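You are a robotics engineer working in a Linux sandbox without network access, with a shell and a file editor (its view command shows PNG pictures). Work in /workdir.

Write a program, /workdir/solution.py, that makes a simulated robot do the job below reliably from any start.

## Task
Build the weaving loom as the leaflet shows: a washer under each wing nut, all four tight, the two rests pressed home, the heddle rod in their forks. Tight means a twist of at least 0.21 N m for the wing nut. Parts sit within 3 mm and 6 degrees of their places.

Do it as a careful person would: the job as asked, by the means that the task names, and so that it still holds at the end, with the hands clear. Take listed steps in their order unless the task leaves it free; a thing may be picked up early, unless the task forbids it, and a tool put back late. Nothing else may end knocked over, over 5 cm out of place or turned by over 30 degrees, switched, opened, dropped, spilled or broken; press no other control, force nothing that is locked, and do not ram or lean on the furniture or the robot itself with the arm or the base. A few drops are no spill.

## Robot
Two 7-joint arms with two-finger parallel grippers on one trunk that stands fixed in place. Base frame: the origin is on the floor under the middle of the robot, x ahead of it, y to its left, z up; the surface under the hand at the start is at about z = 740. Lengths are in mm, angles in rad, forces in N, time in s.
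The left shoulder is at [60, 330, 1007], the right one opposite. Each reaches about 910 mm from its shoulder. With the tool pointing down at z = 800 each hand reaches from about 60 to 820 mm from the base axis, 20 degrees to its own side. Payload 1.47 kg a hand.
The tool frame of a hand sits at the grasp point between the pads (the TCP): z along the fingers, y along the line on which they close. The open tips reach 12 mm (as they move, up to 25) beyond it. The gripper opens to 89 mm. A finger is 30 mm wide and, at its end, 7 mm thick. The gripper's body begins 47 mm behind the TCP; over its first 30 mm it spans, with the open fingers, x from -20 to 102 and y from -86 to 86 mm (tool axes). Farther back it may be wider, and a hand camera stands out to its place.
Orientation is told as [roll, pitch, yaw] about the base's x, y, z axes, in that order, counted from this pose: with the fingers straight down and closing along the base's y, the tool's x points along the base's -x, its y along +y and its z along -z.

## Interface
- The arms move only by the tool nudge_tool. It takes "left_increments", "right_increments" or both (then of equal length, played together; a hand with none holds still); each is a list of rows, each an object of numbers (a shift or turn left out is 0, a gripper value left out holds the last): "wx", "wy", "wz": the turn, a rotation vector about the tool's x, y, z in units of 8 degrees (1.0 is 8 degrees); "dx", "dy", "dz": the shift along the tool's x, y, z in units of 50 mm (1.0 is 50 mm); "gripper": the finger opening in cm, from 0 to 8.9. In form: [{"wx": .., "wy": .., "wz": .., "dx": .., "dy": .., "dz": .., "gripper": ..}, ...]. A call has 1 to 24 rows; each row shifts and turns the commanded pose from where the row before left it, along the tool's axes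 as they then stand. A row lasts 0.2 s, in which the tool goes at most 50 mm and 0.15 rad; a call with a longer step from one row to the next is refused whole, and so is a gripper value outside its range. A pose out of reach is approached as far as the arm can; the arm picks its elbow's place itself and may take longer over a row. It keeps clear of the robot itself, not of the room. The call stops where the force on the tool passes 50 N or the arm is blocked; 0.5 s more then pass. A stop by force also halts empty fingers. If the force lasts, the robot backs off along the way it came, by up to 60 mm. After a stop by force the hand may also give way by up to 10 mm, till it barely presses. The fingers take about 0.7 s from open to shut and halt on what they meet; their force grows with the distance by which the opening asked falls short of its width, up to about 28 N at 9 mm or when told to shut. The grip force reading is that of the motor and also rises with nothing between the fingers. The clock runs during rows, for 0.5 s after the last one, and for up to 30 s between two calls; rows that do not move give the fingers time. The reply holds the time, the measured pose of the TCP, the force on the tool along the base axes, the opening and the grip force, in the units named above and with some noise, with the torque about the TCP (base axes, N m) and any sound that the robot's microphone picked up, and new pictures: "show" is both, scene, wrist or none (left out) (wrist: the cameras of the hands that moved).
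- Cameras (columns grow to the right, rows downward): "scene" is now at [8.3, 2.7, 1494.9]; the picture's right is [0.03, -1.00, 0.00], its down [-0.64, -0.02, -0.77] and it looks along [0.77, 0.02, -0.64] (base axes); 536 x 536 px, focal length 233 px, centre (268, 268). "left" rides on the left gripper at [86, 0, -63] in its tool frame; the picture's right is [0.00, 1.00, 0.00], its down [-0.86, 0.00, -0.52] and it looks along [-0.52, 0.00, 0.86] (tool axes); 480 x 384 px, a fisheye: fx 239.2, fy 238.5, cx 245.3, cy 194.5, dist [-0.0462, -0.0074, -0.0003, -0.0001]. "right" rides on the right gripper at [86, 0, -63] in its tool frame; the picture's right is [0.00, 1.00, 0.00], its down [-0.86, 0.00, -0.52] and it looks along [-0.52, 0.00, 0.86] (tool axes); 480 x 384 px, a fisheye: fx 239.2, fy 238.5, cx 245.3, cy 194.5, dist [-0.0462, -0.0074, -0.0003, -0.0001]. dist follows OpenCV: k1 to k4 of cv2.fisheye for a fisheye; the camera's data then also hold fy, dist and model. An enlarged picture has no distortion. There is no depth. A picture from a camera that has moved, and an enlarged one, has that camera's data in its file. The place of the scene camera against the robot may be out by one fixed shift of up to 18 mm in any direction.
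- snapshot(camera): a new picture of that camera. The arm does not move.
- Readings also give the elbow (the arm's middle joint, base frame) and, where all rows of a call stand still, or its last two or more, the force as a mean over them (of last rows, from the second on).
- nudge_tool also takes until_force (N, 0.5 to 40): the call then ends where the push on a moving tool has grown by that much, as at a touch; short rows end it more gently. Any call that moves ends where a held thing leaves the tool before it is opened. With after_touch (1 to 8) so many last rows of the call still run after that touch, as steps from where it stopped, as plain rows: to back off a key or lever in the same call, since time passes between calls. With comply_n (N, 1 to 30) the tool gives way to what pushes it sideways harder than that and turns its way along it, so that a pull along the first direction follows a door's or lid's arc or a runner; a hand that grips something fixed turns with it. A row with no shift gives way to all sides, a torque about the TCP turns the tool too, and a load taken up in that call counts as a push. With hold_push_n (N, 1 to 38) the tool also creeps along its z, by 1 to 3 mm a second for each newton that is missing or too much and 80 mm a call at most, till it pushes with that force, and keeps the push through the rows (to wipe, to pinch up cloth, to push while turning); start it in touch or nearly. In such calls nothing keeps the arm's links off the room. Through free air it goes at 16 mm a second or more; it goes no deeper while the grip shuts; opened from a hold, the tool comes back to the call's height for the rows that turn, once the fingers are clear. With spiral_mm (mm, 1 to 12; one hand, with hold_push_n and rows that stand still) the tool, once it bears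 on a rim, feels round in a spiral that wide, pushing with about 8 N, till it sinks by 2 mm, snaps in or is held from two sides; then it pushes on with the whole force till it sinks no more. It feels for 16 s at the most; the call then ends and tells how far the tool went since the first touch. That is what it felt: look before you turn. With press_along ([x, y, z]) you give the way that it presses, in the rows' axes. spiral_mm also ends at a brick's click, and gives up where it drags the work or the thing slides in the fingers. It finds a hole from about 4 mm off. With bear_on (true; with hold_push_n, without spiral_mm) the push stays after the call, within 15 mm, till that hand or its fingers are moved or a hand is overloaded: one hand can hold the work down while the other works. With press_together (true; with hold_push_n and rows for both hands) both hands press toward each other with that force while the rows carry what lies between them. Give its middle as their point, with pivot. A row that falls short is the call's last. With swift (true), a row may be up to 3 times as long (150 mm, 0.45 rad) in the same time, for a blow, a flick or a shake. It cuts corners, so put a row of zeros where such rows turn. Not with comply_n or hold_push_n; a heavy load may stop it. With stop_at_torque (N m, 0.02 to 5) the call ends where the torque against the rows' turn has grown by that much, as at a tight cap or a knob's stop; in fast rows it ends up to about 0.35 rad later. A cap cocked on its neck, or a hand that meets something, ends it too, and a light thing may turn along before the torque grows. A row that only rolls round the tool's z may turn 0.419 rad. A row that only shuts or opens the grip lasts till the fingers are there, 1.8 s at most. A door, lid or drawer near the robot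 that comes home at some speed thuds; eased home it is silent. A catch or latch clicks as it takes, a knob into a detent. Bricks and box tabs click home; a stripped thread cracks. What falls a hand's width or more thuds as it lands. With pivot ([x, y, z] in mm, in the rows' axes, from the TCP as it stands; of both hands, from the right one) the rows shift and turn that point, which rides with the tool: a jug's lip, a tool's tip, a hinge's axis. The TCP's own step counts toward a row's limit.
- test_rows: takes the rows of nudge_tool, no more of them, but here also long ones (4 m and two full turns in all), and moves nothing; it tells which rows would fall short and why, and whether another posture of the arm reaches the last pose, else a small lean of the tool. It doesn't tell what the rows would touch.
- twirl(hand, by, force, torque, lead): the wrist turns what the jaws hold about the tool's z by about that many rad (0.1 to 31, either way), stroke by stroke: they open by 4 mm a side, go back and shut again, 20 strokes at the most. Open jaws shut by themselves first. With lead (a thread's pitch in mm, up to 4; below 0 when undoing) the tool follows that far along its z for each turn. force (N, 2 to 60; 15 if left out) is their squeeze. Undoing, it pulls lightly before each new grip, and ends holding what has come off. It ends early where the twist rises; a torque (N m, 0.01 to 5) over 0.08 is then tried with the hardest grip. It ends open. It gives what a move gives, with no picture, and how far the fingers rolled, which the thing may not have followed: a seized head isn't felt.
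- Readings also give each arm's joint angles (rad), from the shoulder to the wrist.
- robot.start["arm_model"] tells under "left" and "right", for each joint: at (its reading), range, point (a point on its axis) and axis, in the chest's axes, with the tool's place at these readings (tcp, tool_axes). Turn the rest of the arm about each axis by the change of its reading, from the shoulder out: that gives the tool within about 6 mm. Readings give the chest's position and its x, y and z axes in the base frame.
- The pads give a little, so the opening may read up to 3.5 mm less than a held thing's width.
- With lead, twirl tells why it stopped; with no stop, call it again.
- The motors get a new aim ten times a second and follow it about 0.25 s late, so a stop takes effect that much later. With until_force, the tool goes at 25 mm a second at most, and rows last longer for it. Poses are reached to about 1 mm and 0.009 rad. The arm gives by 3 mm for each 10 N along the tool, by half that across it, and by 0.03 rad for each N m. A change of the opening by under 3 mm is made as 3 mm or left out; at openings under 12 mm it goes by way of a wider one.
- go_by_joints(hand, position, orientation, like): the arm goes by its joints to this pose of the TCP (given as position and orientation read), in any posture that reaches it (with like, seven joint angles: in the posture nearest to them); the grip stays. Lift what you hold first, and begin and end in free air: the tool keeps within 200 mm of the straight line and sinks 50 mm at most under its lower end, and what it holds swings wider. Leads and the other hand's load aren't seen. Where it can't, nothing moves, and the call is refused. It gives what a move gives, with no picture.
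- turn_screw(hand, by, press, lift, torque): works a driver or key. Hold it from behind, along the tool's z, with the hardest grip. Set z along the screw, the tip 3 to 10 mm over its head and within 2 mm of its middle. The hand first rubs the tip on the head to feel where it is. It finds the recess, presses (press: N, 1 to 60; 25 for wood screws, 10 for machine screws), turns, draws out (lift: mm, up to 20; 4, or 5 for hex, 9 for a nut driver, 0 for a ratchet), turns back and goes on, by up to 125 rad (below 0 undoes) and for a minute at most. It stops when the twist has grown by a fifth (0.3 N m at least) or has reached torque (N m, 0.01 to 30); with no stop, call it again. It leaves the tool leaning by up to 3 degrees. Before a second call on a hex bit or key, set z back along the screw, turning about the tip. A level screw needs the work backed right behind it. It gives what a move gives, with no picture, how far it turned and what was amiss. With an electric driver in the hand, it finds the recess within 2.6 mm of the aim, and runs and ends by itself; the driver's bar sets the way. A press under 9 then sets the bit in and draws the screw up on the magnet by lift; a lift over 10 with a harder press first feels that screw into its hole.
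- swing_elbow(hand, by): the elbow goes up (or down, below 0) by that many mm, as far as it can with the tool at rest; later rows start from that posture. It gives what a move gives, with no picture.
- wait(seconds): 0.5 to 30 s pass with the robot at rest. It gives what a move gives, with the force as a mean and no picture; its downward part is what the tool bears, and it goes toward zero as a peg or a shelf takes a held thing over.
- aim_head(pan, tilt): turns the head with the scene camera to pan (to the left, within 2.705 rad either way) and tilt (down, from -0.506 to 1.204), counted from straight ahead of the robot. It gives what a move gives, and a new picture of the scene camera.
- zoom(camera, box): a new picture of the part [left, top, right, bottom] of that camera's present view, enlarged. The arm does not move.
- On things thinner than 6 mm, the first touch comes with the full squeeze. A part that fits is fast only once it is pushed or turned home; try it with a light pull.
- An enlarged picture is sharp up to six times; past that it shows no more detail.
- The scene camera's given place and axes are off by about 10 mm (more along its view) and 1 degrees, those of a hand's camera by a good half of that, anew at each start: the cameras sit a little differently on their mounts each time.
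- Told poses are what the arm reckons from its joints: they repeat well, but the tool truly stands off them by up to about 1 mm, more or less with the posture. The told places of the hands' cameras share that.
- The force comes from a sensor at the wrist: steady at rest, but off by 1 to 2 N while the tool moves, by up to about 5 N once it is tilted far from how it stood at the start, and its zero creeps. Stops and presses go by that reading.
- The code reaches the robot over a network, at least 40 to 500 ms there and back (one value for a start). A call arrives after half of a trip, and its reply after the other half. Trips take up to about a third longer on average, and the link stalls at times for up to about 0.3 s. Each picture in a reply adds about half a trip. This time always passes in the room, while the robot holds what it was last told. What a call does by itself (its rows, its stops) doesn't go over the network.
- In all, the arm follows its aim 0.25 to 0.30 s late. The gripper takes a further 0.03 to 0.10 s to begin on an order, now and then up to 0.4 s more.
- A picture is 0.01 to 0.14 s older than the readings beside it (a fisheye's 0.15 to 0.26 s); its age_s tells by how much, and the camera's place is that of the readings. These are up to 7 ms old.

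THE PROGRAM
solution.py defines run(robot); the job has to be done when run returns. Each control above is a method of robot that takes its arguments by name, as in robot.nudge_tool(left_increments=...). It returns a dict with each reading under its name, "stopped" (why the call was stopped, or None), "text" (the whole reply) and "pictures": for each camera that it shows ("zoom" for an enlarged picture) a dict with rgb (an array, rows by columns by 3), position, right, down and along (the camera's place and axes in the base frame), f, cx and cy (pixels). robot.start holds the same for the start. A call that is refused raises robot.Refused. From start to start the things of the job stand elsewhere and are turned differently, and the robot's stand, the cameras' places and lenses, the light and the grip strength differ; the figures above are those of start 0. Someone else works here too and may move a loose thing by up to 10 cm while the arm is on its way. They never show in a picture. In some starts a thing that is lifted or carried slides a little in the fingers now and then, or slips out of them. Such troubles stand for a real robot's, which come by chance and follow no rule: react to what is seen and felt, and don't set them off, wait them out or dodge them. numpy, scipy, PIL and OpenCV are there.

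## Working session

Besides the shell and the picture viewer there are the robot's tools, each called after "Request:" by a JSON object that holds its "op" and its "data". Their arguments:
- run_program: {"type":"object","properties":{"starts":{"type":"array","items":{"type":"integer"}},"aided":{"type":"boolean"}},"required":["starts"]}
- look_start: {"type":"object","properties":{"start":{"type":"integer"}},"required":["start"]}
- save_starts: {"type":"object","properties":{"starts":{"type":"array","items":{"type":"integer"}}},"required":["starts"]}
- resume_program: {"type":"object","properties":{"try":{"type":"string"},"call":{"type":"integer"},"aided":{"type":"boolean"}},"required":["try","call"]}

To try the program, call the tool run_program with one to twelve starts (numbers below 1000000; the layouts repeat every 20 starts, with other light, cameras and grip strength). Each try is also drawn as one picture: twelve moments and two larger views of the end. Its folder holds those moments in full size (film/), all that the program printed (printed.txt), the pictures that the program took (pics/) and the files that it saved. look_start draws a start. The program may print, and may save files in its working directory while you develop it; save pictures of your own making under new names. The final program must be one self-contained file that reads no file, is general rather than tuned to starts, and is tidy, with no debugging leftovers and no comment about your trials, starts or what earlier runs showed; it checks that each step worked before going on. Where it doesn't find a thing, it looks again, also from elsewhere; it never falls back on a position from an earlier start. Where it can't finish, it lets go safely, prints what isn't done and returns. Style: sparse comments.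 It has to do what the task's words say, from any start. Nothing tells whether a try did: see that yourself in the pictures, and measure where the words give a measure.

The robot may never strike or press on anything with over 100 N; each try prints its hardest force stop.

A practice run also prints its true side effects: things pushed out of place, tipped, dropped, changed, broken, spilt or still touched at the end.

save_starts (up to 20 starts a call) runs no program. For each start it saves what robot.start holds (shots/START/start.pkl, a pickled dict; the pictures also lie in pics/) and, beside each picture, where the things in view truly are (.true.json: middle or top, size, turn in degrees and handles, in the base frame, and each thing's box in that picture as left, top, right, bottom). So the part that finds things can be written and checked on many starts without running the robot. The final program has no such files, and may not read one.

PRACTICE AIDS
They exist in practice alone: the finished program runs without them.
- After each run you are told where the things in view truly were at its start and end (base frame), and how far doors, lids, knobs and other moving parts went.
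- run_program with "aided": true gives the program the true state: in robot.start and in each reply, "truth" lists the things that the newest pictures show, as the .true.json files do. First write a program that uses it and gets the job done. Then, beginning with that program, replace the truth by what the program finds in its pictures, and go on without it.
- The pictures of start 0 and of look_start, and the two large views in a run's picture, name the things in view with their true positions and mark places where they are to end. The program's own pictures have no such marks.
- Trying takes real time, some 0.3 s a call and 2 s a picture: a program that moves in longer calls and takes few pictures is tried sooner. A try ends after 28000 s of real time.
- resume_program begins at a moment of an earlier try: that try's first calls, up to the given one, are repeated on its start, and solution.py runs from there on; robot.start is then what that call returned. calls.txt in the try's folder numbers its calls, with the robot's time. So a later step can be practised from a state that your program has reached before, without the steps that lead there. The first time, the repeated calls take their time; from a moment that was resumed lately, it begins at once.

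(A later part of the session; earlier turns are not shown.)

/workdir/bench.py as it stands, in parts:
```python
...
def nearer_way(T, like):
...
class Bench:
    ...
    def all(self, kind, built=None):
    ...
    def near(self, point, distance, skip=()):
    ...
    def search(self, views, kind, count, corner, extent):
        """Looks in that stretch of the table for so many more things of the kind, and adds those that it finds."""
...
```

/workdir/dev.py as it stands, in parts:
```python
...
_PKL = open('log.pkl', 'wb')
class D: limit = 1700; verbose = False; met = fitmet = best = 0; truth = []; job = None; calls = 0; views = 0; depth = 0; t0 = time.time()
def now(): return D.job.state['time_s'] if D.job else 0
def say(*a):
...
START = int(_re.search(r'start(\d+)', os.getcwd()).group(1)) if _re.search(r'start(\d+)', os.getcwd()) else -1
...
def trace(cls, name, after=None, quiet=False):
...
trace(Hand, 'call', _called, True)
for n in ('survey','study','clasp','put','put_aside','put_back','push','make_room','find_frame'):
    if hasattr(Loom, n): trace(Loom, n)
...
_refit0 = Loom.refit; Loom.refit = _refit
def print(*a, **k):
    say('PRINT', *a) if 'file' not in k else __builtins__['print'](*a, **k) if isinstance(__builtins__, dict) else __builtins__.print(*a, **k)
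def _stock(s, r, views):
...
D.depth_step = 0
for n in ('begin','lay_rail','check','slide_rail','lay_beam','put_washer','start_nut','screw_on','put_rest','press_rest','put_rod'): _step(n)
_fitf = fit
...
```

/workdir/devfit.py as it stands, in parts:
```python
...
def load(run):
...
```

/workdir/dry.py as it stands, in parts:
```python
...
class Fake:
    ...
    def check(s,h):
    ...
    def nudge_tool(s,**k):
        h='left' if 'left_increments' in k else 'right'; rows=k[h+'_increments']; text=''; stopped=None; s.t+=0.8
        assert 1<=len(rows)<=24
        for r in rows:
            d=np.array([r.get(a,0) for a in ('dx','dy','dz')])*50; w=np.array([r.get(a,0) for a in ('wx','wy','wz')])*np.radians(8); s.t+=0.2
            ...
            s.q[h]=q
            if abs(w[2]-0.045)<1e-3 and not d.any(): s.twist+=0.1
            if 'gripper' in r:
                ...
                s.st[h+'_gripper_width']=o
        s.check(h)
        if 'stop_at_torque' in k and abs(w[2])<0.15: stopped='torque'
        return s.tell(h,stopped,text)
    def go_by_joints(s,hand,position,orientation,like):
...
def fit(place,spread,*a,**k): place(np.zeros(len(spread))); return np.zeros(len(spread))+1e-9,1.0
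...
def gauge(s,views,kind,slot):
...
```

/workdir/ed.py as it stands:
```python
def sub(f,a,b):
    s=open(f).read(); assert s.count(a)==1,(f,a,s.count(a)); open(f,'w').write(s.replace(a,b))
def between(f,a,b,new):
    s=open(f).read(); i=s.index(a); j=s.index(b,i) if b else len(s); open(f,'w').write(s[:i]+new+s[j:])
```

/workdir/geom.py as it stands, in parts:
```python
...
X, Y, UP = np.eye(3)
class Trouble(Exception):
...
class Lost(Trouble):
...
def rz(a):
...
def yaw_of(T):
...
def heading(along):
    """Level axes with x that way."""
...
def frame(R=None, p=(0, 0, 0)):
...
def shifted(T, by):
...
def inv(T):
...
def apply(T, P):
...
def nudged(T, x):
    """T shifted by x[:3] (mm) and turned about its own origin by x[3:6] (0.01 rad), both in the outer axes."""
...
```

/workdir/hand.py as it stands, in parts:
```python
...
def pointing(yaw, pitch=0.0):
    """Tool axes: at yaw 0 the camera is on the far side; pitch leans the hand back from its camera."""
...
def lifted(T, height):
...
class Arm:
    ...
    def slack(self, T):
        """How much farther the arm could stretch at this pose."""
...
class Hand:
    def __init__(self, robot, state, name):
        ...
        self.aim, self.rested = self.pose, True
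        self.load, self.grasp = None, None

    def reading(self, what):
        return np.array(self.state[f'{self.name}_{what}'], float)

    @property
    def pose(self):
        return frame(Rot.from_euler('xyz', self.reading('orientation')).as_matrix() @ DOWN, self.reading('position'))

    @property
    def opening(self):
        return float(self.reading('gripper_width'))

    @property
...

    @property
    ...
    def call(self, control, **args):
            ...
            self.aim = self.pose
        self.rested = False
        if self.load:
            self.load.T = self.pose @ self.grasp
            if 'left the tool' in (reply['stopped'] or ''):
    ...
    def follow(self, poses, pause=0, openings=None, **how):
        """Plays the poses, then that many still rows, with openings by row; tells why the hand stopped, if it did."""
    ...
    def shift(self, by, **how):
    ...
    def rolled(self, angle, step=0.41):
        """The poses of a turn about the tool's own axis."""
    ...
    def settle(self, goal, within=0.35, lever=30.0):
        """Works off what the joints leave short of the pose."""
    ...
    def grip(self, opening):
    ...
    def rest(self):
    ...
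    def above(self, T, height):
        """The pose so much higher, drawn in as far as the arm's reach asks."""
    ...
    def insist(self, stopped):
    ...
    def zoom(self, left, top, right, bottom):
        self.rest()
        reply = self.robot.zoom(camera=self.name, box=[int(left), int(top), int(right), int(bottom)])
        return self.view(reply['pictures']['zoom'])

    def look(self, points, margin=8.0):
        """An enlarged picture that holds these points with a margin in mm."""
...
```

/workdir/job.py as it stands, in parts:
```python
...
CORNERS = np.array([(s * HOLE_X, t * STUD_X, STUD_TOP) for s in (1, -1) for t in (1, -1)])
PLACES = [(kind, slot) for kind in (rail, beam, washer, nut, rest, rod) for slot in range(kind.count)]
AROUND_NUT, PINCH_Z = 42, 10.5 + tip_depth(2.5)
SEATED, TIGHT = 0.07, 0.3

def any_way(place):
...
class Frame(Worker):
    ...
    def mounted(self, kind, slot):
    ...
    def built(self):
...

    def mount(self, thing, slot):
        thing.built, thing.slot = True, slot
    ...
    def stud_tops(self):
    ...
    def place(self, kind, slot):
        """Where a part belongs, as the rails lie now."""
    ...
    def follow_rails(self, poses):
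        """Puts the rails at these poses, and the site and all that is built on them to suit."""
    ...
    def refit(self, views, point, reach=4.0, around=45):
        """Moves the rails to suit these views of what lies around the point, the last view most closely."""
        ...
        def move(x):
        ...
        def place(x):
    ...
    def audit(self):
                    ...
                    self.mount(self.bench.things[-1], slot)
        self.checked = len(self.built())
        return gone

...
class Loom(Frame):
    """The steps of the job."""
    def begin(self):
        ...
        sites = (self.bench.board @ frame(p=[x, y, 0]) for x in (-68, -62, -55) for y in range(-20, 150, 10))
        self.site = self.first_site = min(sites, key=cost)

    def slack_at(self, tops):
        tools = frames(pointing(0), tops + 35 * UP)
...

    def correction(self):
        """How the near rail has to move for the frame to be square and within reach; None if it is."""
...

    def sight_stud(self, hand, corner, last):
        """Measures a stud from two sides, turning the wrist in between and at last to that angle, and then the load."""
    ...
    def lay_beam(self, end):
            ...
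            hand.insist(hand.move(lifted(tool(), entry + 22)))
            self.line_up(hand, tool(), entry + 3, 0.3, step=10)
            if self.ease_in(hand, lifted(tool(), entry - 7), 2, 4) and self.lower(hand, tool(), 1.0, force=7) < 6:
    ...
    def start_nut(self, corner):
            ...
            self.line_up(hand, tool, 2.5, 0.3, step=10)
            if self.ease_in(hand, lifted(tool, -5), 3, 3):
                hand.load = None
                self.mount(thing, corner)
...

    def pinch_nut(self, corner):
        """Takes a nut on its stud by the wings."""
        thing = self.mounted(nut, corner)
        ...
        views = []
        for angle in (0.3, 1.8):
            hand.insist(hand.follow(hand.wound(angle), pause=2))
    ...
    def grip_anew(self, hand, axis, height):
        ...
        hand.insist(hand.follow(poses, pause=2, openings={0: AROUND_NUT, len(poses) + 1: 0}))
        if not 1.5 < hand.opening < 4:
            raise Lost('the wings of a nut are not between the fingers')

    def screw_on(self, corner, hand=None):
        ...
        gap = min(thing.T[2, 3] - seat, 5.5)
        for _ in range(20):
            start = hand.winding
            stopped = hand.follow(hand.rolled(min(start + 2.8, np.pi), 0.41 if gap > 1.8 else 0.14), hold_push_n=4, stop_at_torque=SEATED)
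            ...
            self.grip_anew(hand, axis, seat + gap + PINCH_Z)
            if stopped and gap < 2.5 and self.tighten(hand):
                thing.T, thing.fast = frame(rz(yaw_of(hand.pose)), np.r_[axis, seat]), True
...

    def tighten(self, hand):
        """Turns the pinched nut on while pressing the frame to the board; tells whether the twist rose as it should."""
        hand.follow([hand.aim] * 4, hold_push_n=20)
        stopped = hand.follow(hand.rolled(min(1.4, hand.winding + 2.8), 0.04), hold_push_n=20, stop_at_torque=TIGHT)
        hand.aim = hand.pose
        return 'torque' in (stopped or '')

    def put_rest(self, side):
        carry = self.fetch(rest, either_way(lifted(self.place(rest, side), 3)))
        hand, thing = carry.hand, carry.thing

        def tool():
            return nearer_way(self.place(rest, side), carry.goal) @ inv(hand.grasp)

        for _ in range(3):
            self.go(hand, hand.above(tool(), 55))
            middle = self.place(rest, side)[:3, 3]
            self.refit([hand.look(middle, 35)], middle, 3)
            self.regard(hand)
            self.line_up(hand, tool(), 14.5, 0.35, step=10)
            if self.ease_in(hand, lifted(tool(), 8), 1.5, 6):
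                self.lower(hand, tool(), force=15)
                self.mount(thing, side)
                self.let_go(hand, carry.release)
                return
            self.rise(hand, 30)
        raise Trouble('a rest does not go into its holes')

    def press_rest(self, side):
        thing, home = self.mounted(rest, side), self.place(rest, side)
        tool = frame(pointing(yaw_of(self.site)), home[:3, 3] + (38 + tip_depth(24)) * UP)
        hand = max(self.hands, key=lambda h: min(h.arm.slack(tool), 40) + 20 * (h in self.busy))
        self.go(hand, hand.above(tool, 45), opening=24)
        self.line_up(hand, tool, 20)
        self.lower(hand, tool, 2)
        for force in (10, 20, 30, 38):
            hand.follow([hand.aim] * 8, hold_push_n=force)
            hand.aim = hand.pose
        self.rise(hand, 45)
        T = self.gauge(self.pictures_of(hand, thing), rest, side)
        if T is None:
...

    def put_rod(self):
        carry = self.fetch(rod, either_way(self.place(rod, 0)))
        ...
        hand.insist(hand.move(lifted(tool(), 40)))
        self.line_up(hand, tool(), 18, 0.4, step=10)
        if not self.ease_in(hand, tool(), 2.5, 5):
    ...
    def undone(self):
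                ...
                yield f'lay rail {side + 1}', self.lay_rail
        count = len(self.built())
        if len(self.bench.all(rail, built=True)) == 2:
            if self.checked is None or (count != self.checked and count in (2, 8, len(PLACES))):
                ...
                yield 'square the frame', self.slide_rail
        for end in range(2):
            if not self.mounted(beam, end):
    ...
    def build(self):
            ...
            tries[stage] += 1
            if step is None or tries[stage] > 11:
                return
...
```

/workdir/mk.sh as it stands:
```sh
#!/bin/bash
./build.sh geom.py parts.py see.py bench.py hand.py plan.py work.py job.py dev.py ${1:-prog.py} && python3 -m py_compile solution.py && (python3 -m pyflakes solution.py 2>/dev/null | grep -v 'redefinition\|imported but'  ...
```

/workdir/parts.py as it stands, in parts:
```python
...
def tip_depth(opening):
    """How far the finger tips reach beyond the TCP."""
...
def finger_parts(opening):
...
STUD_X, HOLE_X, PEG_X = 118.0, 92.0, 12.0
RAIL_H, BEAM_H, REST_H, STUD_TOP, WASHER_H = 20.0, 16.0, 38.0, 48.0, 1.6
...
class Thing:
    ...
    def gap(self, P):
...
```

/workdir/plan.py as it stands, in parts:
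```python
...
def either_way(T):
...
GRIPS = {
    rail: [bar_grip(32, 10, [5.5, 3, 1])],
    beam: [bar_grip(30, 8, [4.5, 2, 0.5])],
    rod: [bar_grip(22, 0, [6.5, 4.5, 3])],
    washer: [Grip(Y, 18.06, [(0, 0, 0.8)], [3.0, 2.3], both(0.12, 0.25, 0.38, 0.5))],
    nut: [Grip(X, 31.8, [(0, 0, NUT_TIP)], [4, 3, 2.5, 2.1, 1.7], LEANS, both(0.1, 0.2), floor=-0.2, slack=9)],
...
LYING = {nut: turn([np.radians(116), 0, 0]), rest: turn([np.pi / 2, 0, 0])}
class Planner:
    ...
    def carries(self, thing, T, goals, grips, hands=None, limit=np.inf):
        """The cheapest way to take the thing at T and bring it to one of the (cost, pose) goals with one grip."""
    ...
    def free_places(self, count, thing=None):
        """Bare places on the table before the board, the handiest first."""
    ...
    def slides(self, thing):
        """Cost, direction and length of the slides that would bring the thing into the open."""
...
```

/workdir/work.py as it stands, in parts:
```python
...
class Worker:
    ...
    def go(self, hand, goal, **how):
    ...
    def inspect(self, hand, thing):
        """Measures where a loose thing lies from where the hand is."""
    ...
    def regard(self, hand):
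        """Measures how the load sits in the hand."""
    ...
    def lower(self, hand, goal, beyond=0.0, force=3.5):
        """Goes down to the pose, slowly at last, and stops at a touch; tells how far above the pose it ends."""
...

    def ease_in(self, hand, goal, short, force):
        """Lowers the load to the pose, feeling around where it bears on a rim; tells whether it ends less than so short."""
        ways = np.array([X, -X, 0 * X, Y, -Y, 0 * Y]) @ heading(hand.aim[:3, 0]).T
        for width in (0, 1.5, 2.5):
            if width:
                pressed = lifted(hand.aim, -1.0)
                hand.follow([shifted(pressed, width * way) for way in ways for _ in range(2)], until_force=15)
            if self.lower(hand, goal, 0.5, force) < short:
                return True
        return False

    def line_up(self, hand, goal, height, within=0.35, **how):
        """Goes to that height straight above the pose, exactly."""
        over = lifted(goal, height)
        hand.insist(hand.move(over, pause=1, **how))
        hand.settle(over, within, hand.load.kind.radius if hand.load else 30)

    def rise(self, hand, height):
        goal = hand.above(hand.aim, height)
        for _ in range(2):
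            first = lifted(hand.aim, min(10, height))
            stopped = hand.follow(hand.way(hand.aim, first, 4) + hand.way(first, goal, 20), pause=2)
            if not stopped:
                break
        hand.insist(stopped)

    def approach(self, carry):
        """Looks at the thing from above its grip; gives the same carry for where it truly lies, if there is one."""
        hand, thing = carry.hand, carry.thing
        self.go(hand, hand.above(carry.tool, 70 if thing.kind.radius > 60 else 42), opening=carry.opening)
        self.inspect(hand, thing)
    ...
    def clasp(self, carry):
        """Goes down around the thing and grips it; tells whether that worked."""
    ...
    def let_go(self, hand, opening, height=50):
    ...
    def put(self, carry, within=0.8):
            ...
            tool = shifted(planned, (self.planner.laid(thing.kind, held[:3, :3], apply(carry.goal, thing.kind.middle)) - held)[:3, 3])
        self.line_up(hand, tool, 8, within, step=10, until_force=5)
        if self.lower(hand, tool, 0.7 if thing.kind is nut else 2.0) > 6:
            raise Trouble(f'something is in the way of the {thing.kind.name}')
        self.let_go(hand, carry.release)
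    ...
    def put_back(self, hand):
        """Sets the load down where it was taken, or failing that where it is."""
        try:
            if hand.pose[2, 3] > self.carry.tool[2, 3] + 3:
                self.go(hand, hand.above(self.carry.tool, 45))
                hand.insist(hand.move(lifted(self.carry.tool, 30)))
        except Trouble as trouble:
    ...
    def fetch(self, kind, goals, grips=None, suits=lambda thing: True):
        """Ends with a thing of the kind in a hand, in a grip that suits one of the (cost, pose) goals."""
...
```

```bash
cd /workdir; for n in 012 013 014 015 016 017 018 019; do d=$(ls -d runs/${n}* | head -1); echo "$n ($(ls -d runs/${n}* | wc -l)): $(head -1 $d/dev.log | cut -c1-14) .. $(tail -1 $d/dev.log)"; done
```

```text
012 (10): /workdir/runs/ .. 55.3
013 (2):    0.0 #0 prep ..   49.5 #48 END real 148 cpu 16
014 (3):    0.0 #0 prep ..  516.3 #428 END real 1724 cpu 48
015 (1):  516.3 #428 st ..  623.4 #507 END real 2252 cpu 12
016 (8):    0.0 #0 prep ..  235.4 #143 END real 694 cpu 44
017 (1):  516.3 #428 st ..  599.1 #482 END real 280 cpu 9
018 (1):  516.3 #428 st ..  722.2 #610 END real 1062 cpu 15
019 (1):  516.3 #428 st ..  581.1 #474 END real 325 cpu 8
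```

```bash
cd /workdir; grep -n 'lower 6.57' -B6 -A22 runs/024_start186/dev.log | grep -v 'TRUTH\|the force on' | sed -E 's/ +/ /g' | cut -c1-160; sed -n 1,12p runs/024_start186/calls.txt | cut -c1-200;  ./lf 024_start160 670 691 150
```

```text
150- 562.8 #386 grip 0 2.8
151- 565.0 #388 regard v128 r w 2.8 [-0.1 0.2 33.9] yaw -0.3 tilt 179.4 d [-0.1 -0.2 0.3 -0.2 -0.5 0.6] met 0.80
152- 574.9 #395 refit v129 [-0.2 -0.9 0. ] -0.0 met 0.79
153- 574.9 #396 regard v131 r w 2.8 [ 1.2 0.2 34.4] yaw 0.1 tilt 179.0 d [ 1.3 -0. -0.5 0.6 -0.4 -0.8] met 0.82
154- 574.9 #396 gauge v130 washer 1 met 0.89 [-0.5 0.6 0.6]
156: 582.4 #401 lower 6.57 miss [-0.26 0.43] F [-0.4 0.5 0.7] w 2.8
158- 587.6 #403 lower 3.37 miss [0.34 0.23] F [-0.6 0. 0.5] w 2.8
160- 592.8 #405 lower 3.37 miss [-0.26 0.43] F [ 0.4 -0.3 1.3] w 2.8
161- 604.4 #413 refit v132 [0. 0. 0.] 0.0 met 0.13
162- 604.4 #413 PRINT the frame is not where it was
163- 604.4 #413 put_back right
165- 615.0 #418 lower 5.20 miss [ 0.4 -0.8] F [-0.1 0.4 0.6] w 2.8
166- 618.4 #420 survey
167- 637.7 #447 refit v134 [ 2. -12.7 0. ] 0.1 met 0.64
168- 662.8 #459 refit v152 [-0.4 0.1 0. ] 0.4 met 0.68
169- 662.8 #459 gauge v152 beam 0 met 0.99 [ 0.2 -0.8 -0. ]
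170- 662.8 #459 gauge v152 washer 1 met 0.64 [ 0.2 -0.1 0.3]
171- 662.8 #459 audit [] built 5 [[1.3, 13.4], [-4.1, 13.4]]
172- 662.8 #459 stock board [640.68 69.4 749. 0. 0. -0.37] [-0.27 3.39 -4.95 0.74 -0.39 0.36] [ 3.9 2.73 13.43 0.09 -0.06 0.66]
173- 662.8 #459 <rail [679.2 88.3 748.6] yaw -88.9 tilt 0.0> True
174- 662.8 #459 <rail [493.6 98.1 748.6] yaw -90.2 tilt 0.0> True
175- 662.8 #459 <beam [585.5 211.2 768.6] yaw -3.1 tilt 0.0> True
176- 662.8 #459 <beam [587.4 -24.8 768.6] yaw -3.0 tilt 0.0> True
177- 662.8 #459 <heddle rod [ 628.5 -117.9 760.7] yaw -0.3 tilt 0.5> False
178- 662.8 #459 <wing nut [ 747. -216. 762.3] yaw 107.4 tilt 121.7> False
1 2.2 s go_by_joints
2 3.6 s nudge_tool
3 4.5 s nudge_tool
4 4.8 s zoom
5 6.3 s nudge_tool
6 6.5 s zoom
7 8.0 s nudge_tool
8 8.2 s zoom
9 12.1 s go_by_joints
10 13.4 s nudge_tool
11 14.4 s nudge_tool
12 14.6 s zoom
670 [784.7 -157.3 812.8] w 46.0 F [0.3 -1.2 0.3] M 0.07 J7 1.831
673 until_force=3.5 [784.2 -157.7 778.4] w 46.0 F [0.2 -1.3 0.3] M 0.06 J7 1.803
673 lower 0.25 miss [-0.54 -0.04] F [0.2 -1.3 0.3] w 46.0
674 [784.1 -157.7 778.7] w 40.0 F [0.2 -1.3 0.5] M 0.06 J7 1.803
674 grip 31 40.0
676 [784.3 -158.2 823.6] w 40.0 F [0.2 -1.1 0.] M 0.05 J7 1.84
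676 regard v114 r w 40.0 [-23.4 0.1 35.8] yaw 90.2 tilt 115.2 d [0. 0.5 -2.9 -1.2 1.3 0.3] met 0.73
679 [784.6 -158.4 868.7] w 40.0 F [0.1 -1. -0.4] M 0.05 J7 1.883
685 [700.1 219.4 859.7] w 40.0 F [0.2 -1. 0.3] M 0.16 J7 1.491
685 refit v115 [-4.8 -0.3 0.] -3.3 met 1.00
685 regard v116 r w 40.0 [-23. -0.2 35.5] yaw 90.4 tilt 115.5 d [-0.2 -0.1 0.4 0.5 0.7 0.4] met 0.77
689  None | heard: snap q 
689 [697.2 219.6 826.8] w 40.0 F [-1. -5.5 7.8] M 0.18 J7 1.539
690 [697.2 219.7 826.7] w 40.0 F [0.6 -6.2 14.4] M -0.01 J7 1.529
```

```bash
cd /workdir; grep -n 'STEP put_rest' runs/024_start164/dev.log; ./lf 024_start164 560 700 130 | grep -v '^[0-9]* \[' | head -70
```

```text
132: 515.3 #316 STEP put_rest 0
202: 615.7 #372 STEP put_rest 1
295: 766.5 #472 STEP put_rest 1
568 refit v98 [-0.2 -1.1 0.] -2.8 met 1.00
568 regard v99 r w 40.0 [-31.3 -0.1 30.2] yaw 90.3 tilt 108.9 d [-0. 0. 0. 0.2 -0.3 -0.1] met 0.77
579 until_force=6 [657.2 200.3 816.2] w 40.0 F [1.5 0.3 2.] M 0.06 J7 1.492
579 lower 0.17 miss [0.07 -0.42] F [1.5 0.3 2.] w 40.0
580 until_force=15 [656.5 200.7 808.] w 40.0 F [0. -0.7 1.5] M 0.07 J7 1.504
580 lower -0.03 miss [-0.63 -0.02] F [0. -0.7 1.5] w 40.0
584 STEP press_rest 0
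601 until_force=3.5 [675.2 199.2 833.3] w 24.0 F [0. 0. 0.6] M -0.01 J7 0.134
601 lower 1.38 miss [-0.37 -0.38] F [0. 0. 0.6] w 24.0
604 P=10 [675.4 199.1 833.1] w 24.0 F [-3.6 1. 9.8] M -0.03 J7 0.136
606  None | heard: snap q 
606 P=20 [675.7 198.8 832.] w 24.4 F [-8.8 1.4 20.1] M 0.01 J7 0.134
609 P=30 [679.3 199.2 831.7] w 22.4 F [-6.3 2.1 28.2] M -0.02 J7 0.131
611 P=38 [679.4 199. 831.6] w 23.2 F [-11.3 3. 37.4] M -0.03 J7 0.133
613  stopped in row 7 (left hand): the held thing left the tool; 
615 gauge v100 rest 0 met 0.63 [0.6 0.3 -0.9]
615 STEP put_rest 1
615 (<[573. -137. 757.] right c2.6 w40+14 p-17/r0->p74 [492. 210. 772.]> True) 0.5s
625 inspect v101 r <rest [567.7 -148.7 757.] yaw -21.0 tilt 89.9> d [-0.6 0.6 0.6 1.8 0.2 0.] met 0.58
625 clasp <[572. -137. 757.] right c2.1 w40+14 p-17/r-0->p73 [492. 210. 772.]>
631 until_force=3.5 [577.9 -123.5 776.7] w 54.4 F [-0.3 0.2 0.1] M 0.01 J7 -0.586
631 lower -0.22 miss [0.42 -0.21] F [-0.3 0.2 0.1] w 54.4
633 grip 31 40.0
635 regard v102 r w 40.0 [-22.1 -0.2 28.9] yaw 90.3 tilt 107.7 d [-0.2 1.3 -2.5 0.8 0.7 0.8] met 0.61
644 refit v103 [1.7 1.9 0.] 0.2 met 0.78
644 regard v104 r w 40.0 [-22.2 -0.1 29.] yaw 90.3 tilt 107.7 d [0.1 0. -0.1 -0.1 0. 0.1] met 0.81
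653 until_force=6 [473.9 214. 809.3] w 40.0 F [0.3 0.1 0.6] M 0.05 J7 2.398
653 lower 2.81 miss [0.64 0.86] F [0.3 0.1 0.6] w 40.0
656 until_force=15 [472.9 213. 809.4] w 40.0 F [-0.3 -0.7 3.1] M 0.07 J7 2.396
658 until_force=6 [473.4 213.5 809.4] w 40.0 F [0.6 0.3 1.4] M 0.07 J7 2.393
658 lower 2.91 miss [0.14 0.36] F [0.6 0.3 1.4] w 40.0
661 until_force=15 [473.4 212.9 809.4] w 40.0 F [-0.9 -1.4 3.3] M 0.04 J7 2.393
663 until_force=6 [473.4 213.3 809.3] w 40.0 F [-1.8 -2.5 7.4] M -0.01 J7 2.398
663 lower 2.81 miss [0.14 0.16] F [-1.8 -2.5 7.4] w 40.0
666 refit v105 [0.1 -0.2 0.] 0.0 met 0.66
666 regard v106 r w 40.0 [-22.1 -0.2 28.9] yaw 90.4 tilt 107.6 d [-0.1 -0. 0.1 -0.1 0.2 0.1] met 0.79
674 until_force=6 [473.4 213.5 809.4] w 40.0 F [-1.7 -2. 4.5] M 0.07 J7 2.395
674 lower 2.58 miss [0.01 0.56] F [-1.7 -2. 4.5] w 40.0
677 until_force=15 [473.6 213.9 809.3] w 40.0 F [-0.3 -0.2 4.9] M 0.07 J7 2.402
678 until_force=6 [473.5 213.8 809.2] w 40.0 F [-1.3 -0.6 8.7] M 0.1 J7 2.409
678 lower 2.38 miss [0.11 0.86] F [-1.3 -0.6 8.7] w 40.0
681 until_force=15 [473.7 213.5 809.] w 40.0 F [-2.4 -2.5 11.2] M 0.03 J7 2.407
683 until_force=6 [473.6 213.4 808.9] w 40.0 F [-3.6 -3. 15.2] M 0.07 J7 2.414
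683 lower 2.08 miss [0.21 0.46] F [-3.6 -3. 15.2] w 40.0
686 refit v107 [-0.1 0.3 0.] -0.0 met 0.66
686 regard v108 r w 40.0 [-21.9 0. 28.2] yaw 90.0 tilt 106.8 d [0.2 -0.6 0.4 -1.5 -1.2 -0.9] met 0.78
698 until_force=6 [473.8 213.3 808.7] w 40.0 F [0.4 -0.2 0.4] M 0.06 J7 2.424
698 lower 2.54 miss [0.31 0.38] F [0.4 -0.2 0.4] w 40.0
```

```bash
cd /workdir; for f in $(grep -l 'slipped' runs/02[1-4]*/dev.log); do echo $f; grep -B4 'slipped' $f | grep -v TRUTH | sed -E 's/ +/ /g' | cut -c1-135; done; for n in 021 024; do echo $n clasps $(cat runs/$n*/dev.log | grep -c ' clasp ') washers $(cat runs/$n*/dev.log | grep -c 'STEP put_washer'); done; ls runs/010*; 
```

```text
runs/021_start135/dev.log
 736.6 #479 lower -0.65 miss [ 0.01 -0.32] F [-0.4 0.2 2.1] w 40.3
 737.7 #480 grip 22.8 31.9
 739.8 #482 regard v169 l w 31.9 [-10.4 0.1 16.2] yaw 89.4 tilt 64.5 d [ 0.1 -0.1 0.4 -0.8 -0.2 -0.6] met 0.85
 739.8 #482 put <[404. 19. 788.] left c0.7 w32+9 p0/r-0->p-1 [ 404. -122. 749.]>
 744.0 #484 PRINT a wing nut has slipped out of the hand
runs/021_start140/dev.log
 146.6 #116 inspect v48 l <beam [658.7 384.8 748.3] yaw 0.1 tilt 0.1> d [ 0.1 0.5 -0.9 -0.1 0. -0. ] met 1.00
 146.6 #116 clasp <[659. 385. 760.] left c0.7 w30+14 p0/r0->p-0 [624. 329. 768.]>
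 155.3 #122 lower -0.42 miss [-0.28 0.45] F [0.1 0. 0.1] w 44.0
 156.5 #123 grip 21 30.0
 158.1 #124 PRINT a beam has slipped out of the hand
runs/021_start147/dev.log
 740.7 #436 lower -1.10 miss [-0.18 -0.24] F [ 0.2 -0.7 2.7] w 37.4
 742.2 #437 grip 22.8 32.0
 744.4 #439 regard v117 r w 32.0 [-24.6 -0.4 17. ] yaw 90.5 tilt 64.7 d [-0.4 2.3 -0.6 4. 1.5 -3. ] met 0.85
 744.4 #439 put <[ 706. -233. 796.] right c4.7 w32+5 p0/r0->p77 [401. 26. 745.]>
 750.1 #442 PRINT a wing nut has slipped out of the hand
runs/024_start151/dev.log
 436.6 #345 clasp <[340. 16. 749.] right c0.3 w2+14 p0/r-0->p0 [532. 79. 795.]>
 440.8 #347 lower -0.06 miss [-0.66 -0.32] F [ 0.3 -0.7 0.3] w 16.0
 441.8 #348 grip 0 2.7
 443.8 #350 regard v117 r w 2.7 [ 0.2 0.1 34.3] yaw -179.9 tilt 179.5 d [ 0.2 0.1 0. 0.5 -0.2 0.2] met 0.70
 448.4 #352 PRINT a wing nut has slipped out of the hand
runs/024_start158/dev.log
 887.4 #495 regard v141 r w 40.0 [17.7 -0.1 17.2] yaw -90.2 tilt 89.9 d [ 0.1 -1.5 -0.9 -0.3 -0.5 0.4] met 0.65
 887.4 #495 put <[ 623. -230. 802.] right c0.5 w40+14 p-0/r-0->p-0 [455. 34. 748.]>
 891.2 #496 [ 620.3 -233.8 865.1] aim [-0.6 -0.6 -0.7] w 40.0 F [0.1 0. 0.2] M -0.01 J7 -0.93
 893.4 #497 hand=right position=[454.81318726738374, 16.671780810053406, 864.251425991022] like=[0.3884568756397436, 0.3200116458378055
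 894.8 #498 PRINT a rest has slipped out of the hand
runs/024_start159/dev.log
 68.5 #54 inspect v28 l <rail [558.3 103.7 748.8] yaw 8.0 tilt 0.1> d [-0.3 -0.4 -0.2 -0.3 -0.1 -0.2] met 0.95
 68.5 #54 clasp <[558. 104. 773.] left c0.2 w32+14 p0/r-0->p-0 [529. 49. 749.]>
 76.7 #60 lower 0.11 miss [-0.11 -0.11] F [-0.1 0.2 0.1] w 45.5
 77.7 #61 grip 23 31.9
 79.3 #62 PRINT a rail has slipped out of the hand
021 clasps 120 washers 0
024 clasps 142 washers 13
calls.txt
dev.log
film
film.png
log.pkl
pics
printed.txt
solution.py
```

```bash
cd /workdir; python3 - <<'E'
from ed import *
# hand
sub('hand.py','''        self.load, self.grasp = None, None
''','''        self.load, self.grasp = None, None
        self.in_air, self.snaps = self.felt, 0
''')
sub('hand.py','''    @property
    def winding(self):''','''    @property
    def felt(self):
        """The upward force on the tool, and the twist against a screw's tightening."""
        return np.array([self.reading('wrist_force')[2], self.reading('ft_torque')[2]])

    @property
    def winding(self):''')
sub('hand.py','''        self.rested = False
        if self.load:''','''        self.rested = False
        self.snaps += 'snap' in reply['text'].partition('heard')[2]
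        if self.load:''')
sub('hand.py','''        self.rest()
        reply = self.robot.zoom''','''        self.rest()
        self.in_air = self.felt
        reply = self.robot.zoom''')
# work
between('work.py','    def ease_in(','    def rise(','''    def ease_in(self, hand, goal, short, force):
        """Lowers the load to the pose, feeling around where it bears on a rim; tells whether it ends less than so short."""
        axes, centre = heading(hand.aim[:3, 0]), apply(goal, hand.grasp[:3, 3])
        ways = [np.r_[s * axes[:, k], 0, 0, 0] for k in (0, 1) for s in (1, -1, 0)]
        ways += [np.r_[0, 0, 0, 0, 0, 2 * s] for s in (1, -1, 0) if hand.load.kind is rest]
        for width in (0, 1.5, 2.5):
            if width:
                pressed = frame(p=-centre) @ lifted(hand.aim, -1.0)
                poses = [nudged(frame(p=centre), width * way) @ pressed for way in ways]
                hand.move(*(T for T in poses for _ in range(2)), until_force=15)
            if self.lower(hand, goal, 0.5, force) < short:
                return True
        return False

    def caught(self, hand):
        """Lifts the load a little; where the frame comes up with it, sets it down again and tells so."""
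        start = hand.pose
        hand.move(lifted(hand.aim, 8), step=2, pause=6)
        if hand.felt[0] > hand.in_air[0] - 0.6:
            return False
        self.lower(hand, start, 1.0)
        return True

    def line_up(self, hand, goal, height, within=0.35, **how):
        """Goes to that height straight above the pose, exactly; with a load it stops at a touch."""
        over = lifted(goal, height)
        hand.insist(hand.move(over, pause=1, **(dict(step=10, until_force=6) if hand.load else how)))
        hand.settle(over, within, hand.load.kind.radius if hand.load else 30)

''')
sub('work.py','''        self.line_up(hand, tool, 8, within, step=10, until_force=5)
        if self.lower(hand, tool, 0.7 if thing.kind is nut else 2.0) > 6:
''','''        self.line_up(hand, tool, 10, within)
        beyond = 0.7 if thing.kind is nut else 2.0
        if self.lower(hand, tool, beyond) > 6 and self.lower(hand, tool, beyond, 7) > (9 if thing.kind in LYING else 6):
''')
sub('work.py','''        """Sets the load down where it was taken, or failing that where it is."""
        try:
            if hand.pose''','''        """Sets the load down where it was taken, or failing that where it is."""
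        try:
            if hand.load.kind in LYING and any(t.built for t in self.bench.near(hand.load.middle, 30)) and self.caught(hand):
                self.let_go(hand, self.carry.opening)
            elif hand.pose''')
s=open('job.py').read().replace(', 0.3, step=10)',', 0.3)').replace(', 0.35, step=10)',')').replace(', 0.4, step=10)',', 0.4)'); open('job.py','w').write(s)
# job
sub('job.py','SEATED, TIGHT = 0.07, 0.3','SEATED, TIGHT, TWIST_PER_RAD = 0.12, 0.35, 0.5')
sub('job.py','''    def mount(self, thing, slot):''','''    def tight_nuts(self):
        return [t for t in self.bench.all(nut) if t.fast]

    @property
    def stage(self):
        return len(self.built()), len(self.tight_nuts())

    def mount(self, thing, slot):''')
sub('job.py','        self.checked = len(self.built())\n','        self.checked = self.stage\n')
sub('job.py','''        self.site = self.first_site = min(sites, key=cost)
''','''        self.site = self.first_site = min(sites, key=cost)
        self.slides = Counter()
''')
between('job.py','    def correction(self):','    def sight_stud(','''    def askew(self):
        """Whether the near rail lies off its place beside the far one."""
        (count, tight), off = self.stage, (apply(inv(self.site), self.stud_tops()) - CORNERS)[2:]
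        across, along = (1.5, 3.5) if len(self.bench.all(beam, built=True)) < 2 else (9, 2.2 if tight < 4 else 2.8)
        return max(np.abs(off[:, 0]).max() / across, abs(off[:, 1].mean()) / along) > 1 + self.slides[count] / 8

    def out_of_reach(self):
        count, tight = self.stage
        return len(self.bench.all(beam, built=True)) == 2 and tight < 4 and self.slack_at(self.stud_tops()) < 3 - self.slides[count]

    def slide_rail(self):
        """Slides the near rail until the frame is square, or with the whole frame until that is within reach."""
        far, thing = (self.mounted(rail, side) for side in (0, 1))
        framed = len(self.bench.all(beam, built=True)) == 2
        change = nearer_way(self.place(rail, 1), thing.T) @ inv(thing.T)
        if self.out_of_reach():
            change = self.first_site @ inv(self.site)
        elif framed:
            change = frame(p=self.site[:3, 1] * ((self.place(rail, 1) - thing.T)[:3, 3] @ self.site[:3, 1]))
        self.checked = None
        self.slides[self.stage[0]] += 1
        carry = self.planner.carries(thing, thing.T, [(0, thing.T)], GRIPS[rail])
        carry = carry and self.approach(carry)
        if carry and self.clasp(carry):
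            hand, start = carry.hand, thing.T
            self.regard(hand)
            tool = change @ carry.tool @ carry.grasp @ inv(hand.grasp)
            tool = frame(rz(yaw_of(tool @ inv(hand.pose))) @ hand.pose[:3, :3], np.r_[tool[:2, 3], hand.pose[2, 3]])
            hand.insist(hand.move(tool, step=1 + np.linalg.norm(tool - hand.pose) / 20, pause=1))
            hand.settle(tool, 0.3, STUD_X)
            self.let_go(hand, carry.release)
            if framed:
                moved = thing.T @ inv(start)
                across = self.site[:3, 0] * ((thing.T - start)[:3, 3] @ self.site[:3, 0])
                drawn = moved @ far.T if self.tight_nuts() else frame(moved[:3, :3] @ far.T[:3, :3], far.T[:3, 3] + across)
                self.follow_rails([drawn, thing.T])

''')
sub('job.py','''            if self.ease_in(hand, lifted(tool, -5), 3, 3):
''','''            if self.ease_in(hand, lifted(tool, -5), 3, 3) or self.caught(hand):
''')
sub('job.py','''    def pinch_nut(self, corner):
        """Takes a nut on its stud by the wings."""''','''    def pinch_nut(self, corner, winding=1.8):
        """Takes a nut on its stud by the wings, with the wrist wound to about that angle."""''')
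sub('job.py','for angle in (0.3, 1.8):','for angle in (winding - 1.5, winding):')
sub('job.py','''        if not 1.5 < hand.opening < 4:
''','''        if hand.opening > 4:
            hand.grip(0)
        if not 1.5 < hand.opening < 4:
''')
sub('job.py','''        for _ in range(20):
            start = hand.winding''','''        for _ in range(24):
            start = hand.winding''')
sub('job.py','if stopped and gap < 2.5 and self.tighten(hand):','if stopped and self.tighten(hand):')
between('job.py','    def tighten(self, hand):','    def put_rod(','''    def tighten(self, hand):
        """Turns the pinched nut on in short steps while pressing the frame to the board; tells whether it got tight."""
        start, twist, push, step = hand.winding, 0.0, 10, 0.13
        while twist < TIGHT and hand.winding - step > -2.8 and start - hand.winding < (0.8 if twist < 0.1 else 1.6):
            hand.insist(hand.follow(hand.rolled(step, 0.07), pause=3, hold_push_n=push))
            before, twist = twist, (hand.felt - hand.in_air)[1]
            if before > 0.15 and twist - before < 0.4 * TWIST_PER_RAD * step:
                push = 25
            step = np.clip((TIGHT + 0.04 - twist) / TWIST_PER_RAD, 0.1, 0.35)
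        hand.aim = hand.pose
        return twist >= TIGHT

    def loosen_nuts(self):
        self.checked = None
        for thing in self.tight_nuts():
            hand = self.pinch_nut(thing.slot, 0.3)
            thing.fast = False
            hand.follow(hand.rolled(-1.5, 0.14), hold_push_n=10)
            hand.aim = hand.pose
            self.let_go(hand, AROUND_NUT, 30)

    def put_rest(self, side):
        carry = self.fetch(rest, either_way(lifted(self.place(rest, side), 3)))
        hand, thing, snaps = carry.hand, carry.thing, carry.hand.snaps

        def tool():
            return nearer_way(self.place(rest, side), carry.goal) @ inv(hand.grasp)

        for _ in range(3):
            self.go(hand, hand.above(tool(), 55))
            middle = self.place(rest, side)[:3, 3]
            self.refit([hand.look(middle, 35)], middle, 3)
            self.regard(hand)
            self.line_up(hand, tool(), 14.5)
            if hand.snaps > snaps or self.ease_in(hand, lifted(tool(), 8), 1.5, 6) or hand.snaps > snaps or self.caught(hand):
                if hand.snaps == snaps:
                    self.lower(hand, tool(), force=15)
                thing.T, thing.fast = tool() @ hand.grasp, hand.snaps > snaps
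                self.mount(thing, side)
                return self.let_go(hand, carry.release)
            self.rise(hand, 25)
        raise Trouble('a rest does not go into its holes')

    def press_rest(self, side):
        """Presses on the fork, harder and harder, until the rest snaps home."""
        thing = self.mounted(rest, side)

        def tool():
            return frame(pointing(yaw_of(self.site)), self.place(rest, side)[:3, 3] + (REST_H + tip_depth(24)) * UP)

        hand = max(self.hands, key=lambda h: min(h.arm.slack(tool()), 40) + 20 * (h in self.busy))
        self.go(hand, hand.above(tool(), 45), opening=24)
        self.find_rest(hand, side)
        self.line_up(hand, tool(), 20)
        snaps = hand.snaps
        self.lower(hand, tool(), 2)
        for force in (12, 20, 28, 38):
            if hand.snaps == snaps:
                hand.follow([hand.aim] * 8, hold_push_n=force)
                hand.aim = hand.pose
        if hand.snaps == snaps:
            hand.shift(-16 * UP, step=0.7, until_force=40)
        self.rise(hand, 45)
        if hand.snaps > snaps or self.find_rest(hand, side) < 2:
            thing.T, thing.fast = nearer_way(self.place(rest, side), thing.T), True
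            self.mount(thing, side)

    def find_rest(self, hand, side):
        """Measures a rest on its rail; tells how high it stands over its place."""
        middle = self.mounted(rest, side).middle
        views = [hand.look(middle, 40)]
        self.refit(views, middle, 3)
        T = self.gauge(views, rest, side)
        if T is None:
            raise Lost('a rest is not in its place')
        return (T - self.place(rest, side))[2, 3]

''')
between('job.py','        count = len(self.built())\n        if len(self.bench.all(rail','        for end in range(2):','''        count, tight = self.stage
        if len(self.bench.all(rail, built=True)) == 2:
            if self.checked is None or (self.checked != self.stage and (count in (2, 8, 12, len(PLACES)) and tight in (0, 4) or tight == 1)):
                yield 'check the frame', self.check
            elif self.checked == self.stage and (self.askew() or self.out_of_reach()):
                yield 'square the frame', self.loosen_nuts if tight and not self.out_of_reach() else self.slide_rail
''')
sub('dev.py',"'put_rest','press_rest','put_rod'): _step","'put_rest','press_rest','put_rod','loosen_nuts'): _step")
sub('dev.py','limit = 1700','limit = 2700')
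sub('dev.py',"for n in ('survey',","trace(Loom, 'caught', lambda s, r, h: say('caught', r, h.felt, h.in_air), True)\ntrace(Loom, 'tighten', lambda s, r, h: say('tighten', r, h.felt, h.in_air), True)\ntrace(Loom, 'grip_anew', lambda s, r, h, *a: None, True)\nfor n in ('survey',")
sub('dev.py',"def print(*a, **k):\n    say('PRINT', *a)","def print(*a, **k):\n    say('PRINT', *a, [h.opening for h in D.job.hands])")
sub('dry.py',"if abs(w[2]-0.045)<1e-3 and not d.any(): s.twist+=0.1","if 0<w[2]<0.071 and not d.any() and k.get('hold_push_n',0)>5: s.twist+=0.5*w[2]")
sub('dry.py',"        s.check(h)\n        if 'stop","        s.check(h)\n        if k.get('hold_push_n')==20: text='heard: snap'\n        if 'stop")
E
./mk.sh; python3 dry.py "[10,3,7]"; grep 'STEP\|PRINT' tmp/dry/10.log | awk '{printf "%d %s%s, ", $1,$4,$5}'
```

```text
left: 
10: t 1137 cpu 45 jumps 89 clasp:21 pushed:1left: 
3: t 1144 cpu 49 jumps 91 clasp:21 pushed:1left: 
7: t 1162 cpu 34 jumps 92 clasp:21 pushed:1 put_aside:20 begin, 0 lay_rail, 30 lay_rail, 53 check, 68 lay_beam0, 96 lay_beam1, 127 put_washer0, 155 put_washer2, 186 put_washer1, 216 put_washer3, 252 check, 272 start_nut0, 331 start_nut0, 436 check, 450 start_nut1, 482 start_nut1, 584 start_nut2, 627 start_nut2, 732 start_nut3, 790 start_nut3, 890 check, 907 put_rest0, 986 press_rest0, 1005 put_rest1, 1068 press_rest1, 1091 put_rod, 1119 check, 
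```

```bash
cd /workdir; python3 - <<'E'
from ed import *
between('job.py','    def slide_rail(self):','        self.checked = None\n        self.slides','''    def shear(self):
        """How far the near rail has to move along its length."""
        return (self.place(rail, 1) - self.mounted(rail, 1).T)[:3, 3] @ self.site[:3, 1]

    def square(self):
        """Where tight nuts hold the frame askew they are undone, and the rail is slid a little too far for their next pull."""
        beyond = 0.0
        if self.tight_nuts() and not self.out_of_reach():
            beyond = np.clip(0.3 * self.shear(), -1.2, 1.2)
            self.loosen_nuts()
            self.check()
        self.slide_rail(beyond)

    def slide_rail(self, beyond):
        """Slides the near rail until the frame is square, or with the whole frame until that is within reach."""
        far, thing = (self.mounted(rail, side) for side in (0, 1))
        framed = len(self.bench.all(beam, built=True)) == 2
        change = nearer_way(self.place(rail, 1), thing.T) @ inv(thing.T)
        if self.out_of_reach():
            change = self.first_site @ inv(self.site)
        elif framed:
            change = frame(p=(self.shear() + beyond) * self.site[:3, 1])
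''')
between('job.py','''        (count, tight), off = self.stage''','    def out_of_reach','''        count, tight = self.stage
        if len(self.bench.all(beam, built=True)) == 2:
            share = abs(self.shear()) / (2.2 if tight < 4 else 2.8)
        else:
            share = max(abs(self.shear()) / 3.5, np.abs((apply(inv(self.site), self.stud_tops()) - CORNERS)[2:, 0]).max() / 1.5)
        return share > 1 + self.slides[count] / 8

''')
sub('job.py',"self.loosen_nuts if tight and not self.out_of_reach() else self.slide_rail","self.square")
sub('job.py',"tries[stage] > 11","tries[stage] > 14")
sub('dev.py',"'check','slide_rail',","'check','square',")
sub('dev.py',",'loosen_nuts'): _step","): _step")
sub('dev.py',"for n in ('survey',","for n in ('slide_rail','loosen_nuts','survey',")
E
cat > prog_w.py <<'E'

def main(robot):
    j = D.job = Loom(robot)
    k = max(START, 0) % 12 if START >= 0 else D.n
    j.begin()
    p = j.planner.free_places(1)[0]
    if k % 2:
        spots = [apply(j.bench.board, [x, y, 0]) for x in (-130, -100) for y in (-100, -50, 0, 50, 100, 150)]
        p = max(spots, key=lambda p: min(t.gap(p)[0] for t in j.bench.things))
    carry = j.fetch(washer, any_way(p + 5.6 * UP)); hand, thing = carry.hand, carry.thing
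    tool = carry.goal @ inv(hand.grasp)
    j.go(hand, hand.above(tool, 35)); j.lower(hand, tool, 1.0); j.let_go(hand, 32, 42)
    thing.T = frame(p=p)
    variants = list(product((2, 8, 20, 35), (17.4, 14, 9), (0, 0.6)))
    out = []
    def find():
        for attempt in range(3):
            try: return j.inspect(hand, thing)
            except Lost:
                v = hand.look(thing.middle, 60); j.bench.things.remove(thing)
                f = j.bench.search([v], washer, 1, thing.middle[:2] - 50, (100, 100)); j.bench.things = [t for t in j.bench.things if t not in f] + [thing]
                if f: thing.T = f[0].T
        raise Lost('gone')
    def low(pitch, w):
        R = pointing(0, pitch); V = finger_parts(w)[0] @ R.T; c = V[V[:, 2] < V[:, 2].min() + 0.3].mean(0)
        return frame(R, thing.T[:3, 3] * [1, 1, 0] + p[2] * UP - [c[0], 0, V[:, 2].min()])
    for n in range(6):
        P, target, pitch = variants[(k * 6 + n * 1 + (k // 4) * 7) % 24]
        j.go(hand, hand.above(low(pitch, 24), 42), opening=30); find(); tool = low(pitch, 24)
        j.line_up(hand, tool, 10, openings={0: 24}); h = j.lower(hand, tool, 2.5, 2)
        hand.follow([hand.aim] * 5, hold_push_n=P)
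        hand.follow([hand.aim] * 5, openings={0: target}, hold_push_n=P); hand.aim = hand.pose
        w0, z, g = hand.opening, hand.pose[2, 3] - tool[2, 3], hand.reading('grip_force')
        j.rise(hand, 30); hand.look(apply(hand.pose, [0, 0, 22]), 30)
        thing2 = Thing(washer, thing.T + (hand.pose - tool) * np.array([0, 0, 0, 1]))
        met = j.bench.fit([hand.look(thing2.points, 9)], thing2, [2, 2, 1, 5, 5, 5], 2, [thing])[1]
        still = j.bench.fit([hand.look(thing.points, 9)], thing, [2, 2, 0.3, 0, 0, 0], 2)[1]
        out.append(f'P{P} t{target} p{pitch}: w {w0}->{hand.opening} g{g} z{z:.1f} held {met:.1f} still {still:.1f}'); say('RESULT', out[-1], f'v{D.views-3}')
        j.lower(hand, tool, -1.0); j.let_go(hand, 30, 42)
    j.go(hand, hand.above(low(0, 8), 42), opening=30); find(); tool = lifted(low(0, 8), 1.6); a = thing.T[:3, 3].copy()
    j.line_up(hand, tool, 10, openings={0: 6}); j.lower(hand, tool, 2.5, 2); hand.follow([hand.aim] * 3, hold_push_n=3 + k % 4 * 2)
    hand.move(shifted(hand.aim, -30 * X), step=3, hold_push_n=3 + k % 4 * 2); hand.aim = hand.pose; j.rise(hand, 42); hand.grip(30)
    thing.T = shifted(thing.T, -30 * X); find(); say('RESULT slide', 3 + k % 4 * 2, thing.T[:3, 3] - a)
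E
./mk.sh; python3 dry.py "[5]"; ./mk.sh prog_w.py; python3 dry.py "[0,1,3]"; grep RESULT tmp/dry/1.log | head -8
```

```text
left: 
5: t 1106 cpu 38 jumps 86 clasp:20 pushed:1
0: t 182 cpu 1 jumps 9 clasp:1
1: t 180 cpu 1 jumps 9 clasp:1
3: t 189 cpu 1 jumps 15 clasp:1  45.1 #0 RESULT P8 t17.4 p0: w 17.4->17.4 g0.0 z-2.5 held 1.0 still 1.0 v-3
  67.3 #0 RESULT P8 t17.4 p0.6: w 17.4->17.4 g0.0 z-2.5 held 1.0 still 1.0 v-3
  89.5 #0 RESULT P8 t14 p0: w 14.0->14.0 g0.0 z-2.5 held 1.0 still 1.0 v-3
 111.8 #0 RESULT P8 t14 p0.6: w 14.0->14.0 g0.0 z-2.5 held 1.0 still 1.0 v-3
 134.0 #0 RESULT P8 t9 p0: w 9.0->9.0 g0.0 z-2.5 held 1.0 still 1.0 v-3
 156.2 #0 RESULT P8 t9 p0.6: w 9.0->9.0 g0.0 z-2.5 held 1.0 still 1.0 v-3
 180.2 #0 RESULT slide 5 [-30.   0.   0.]
```

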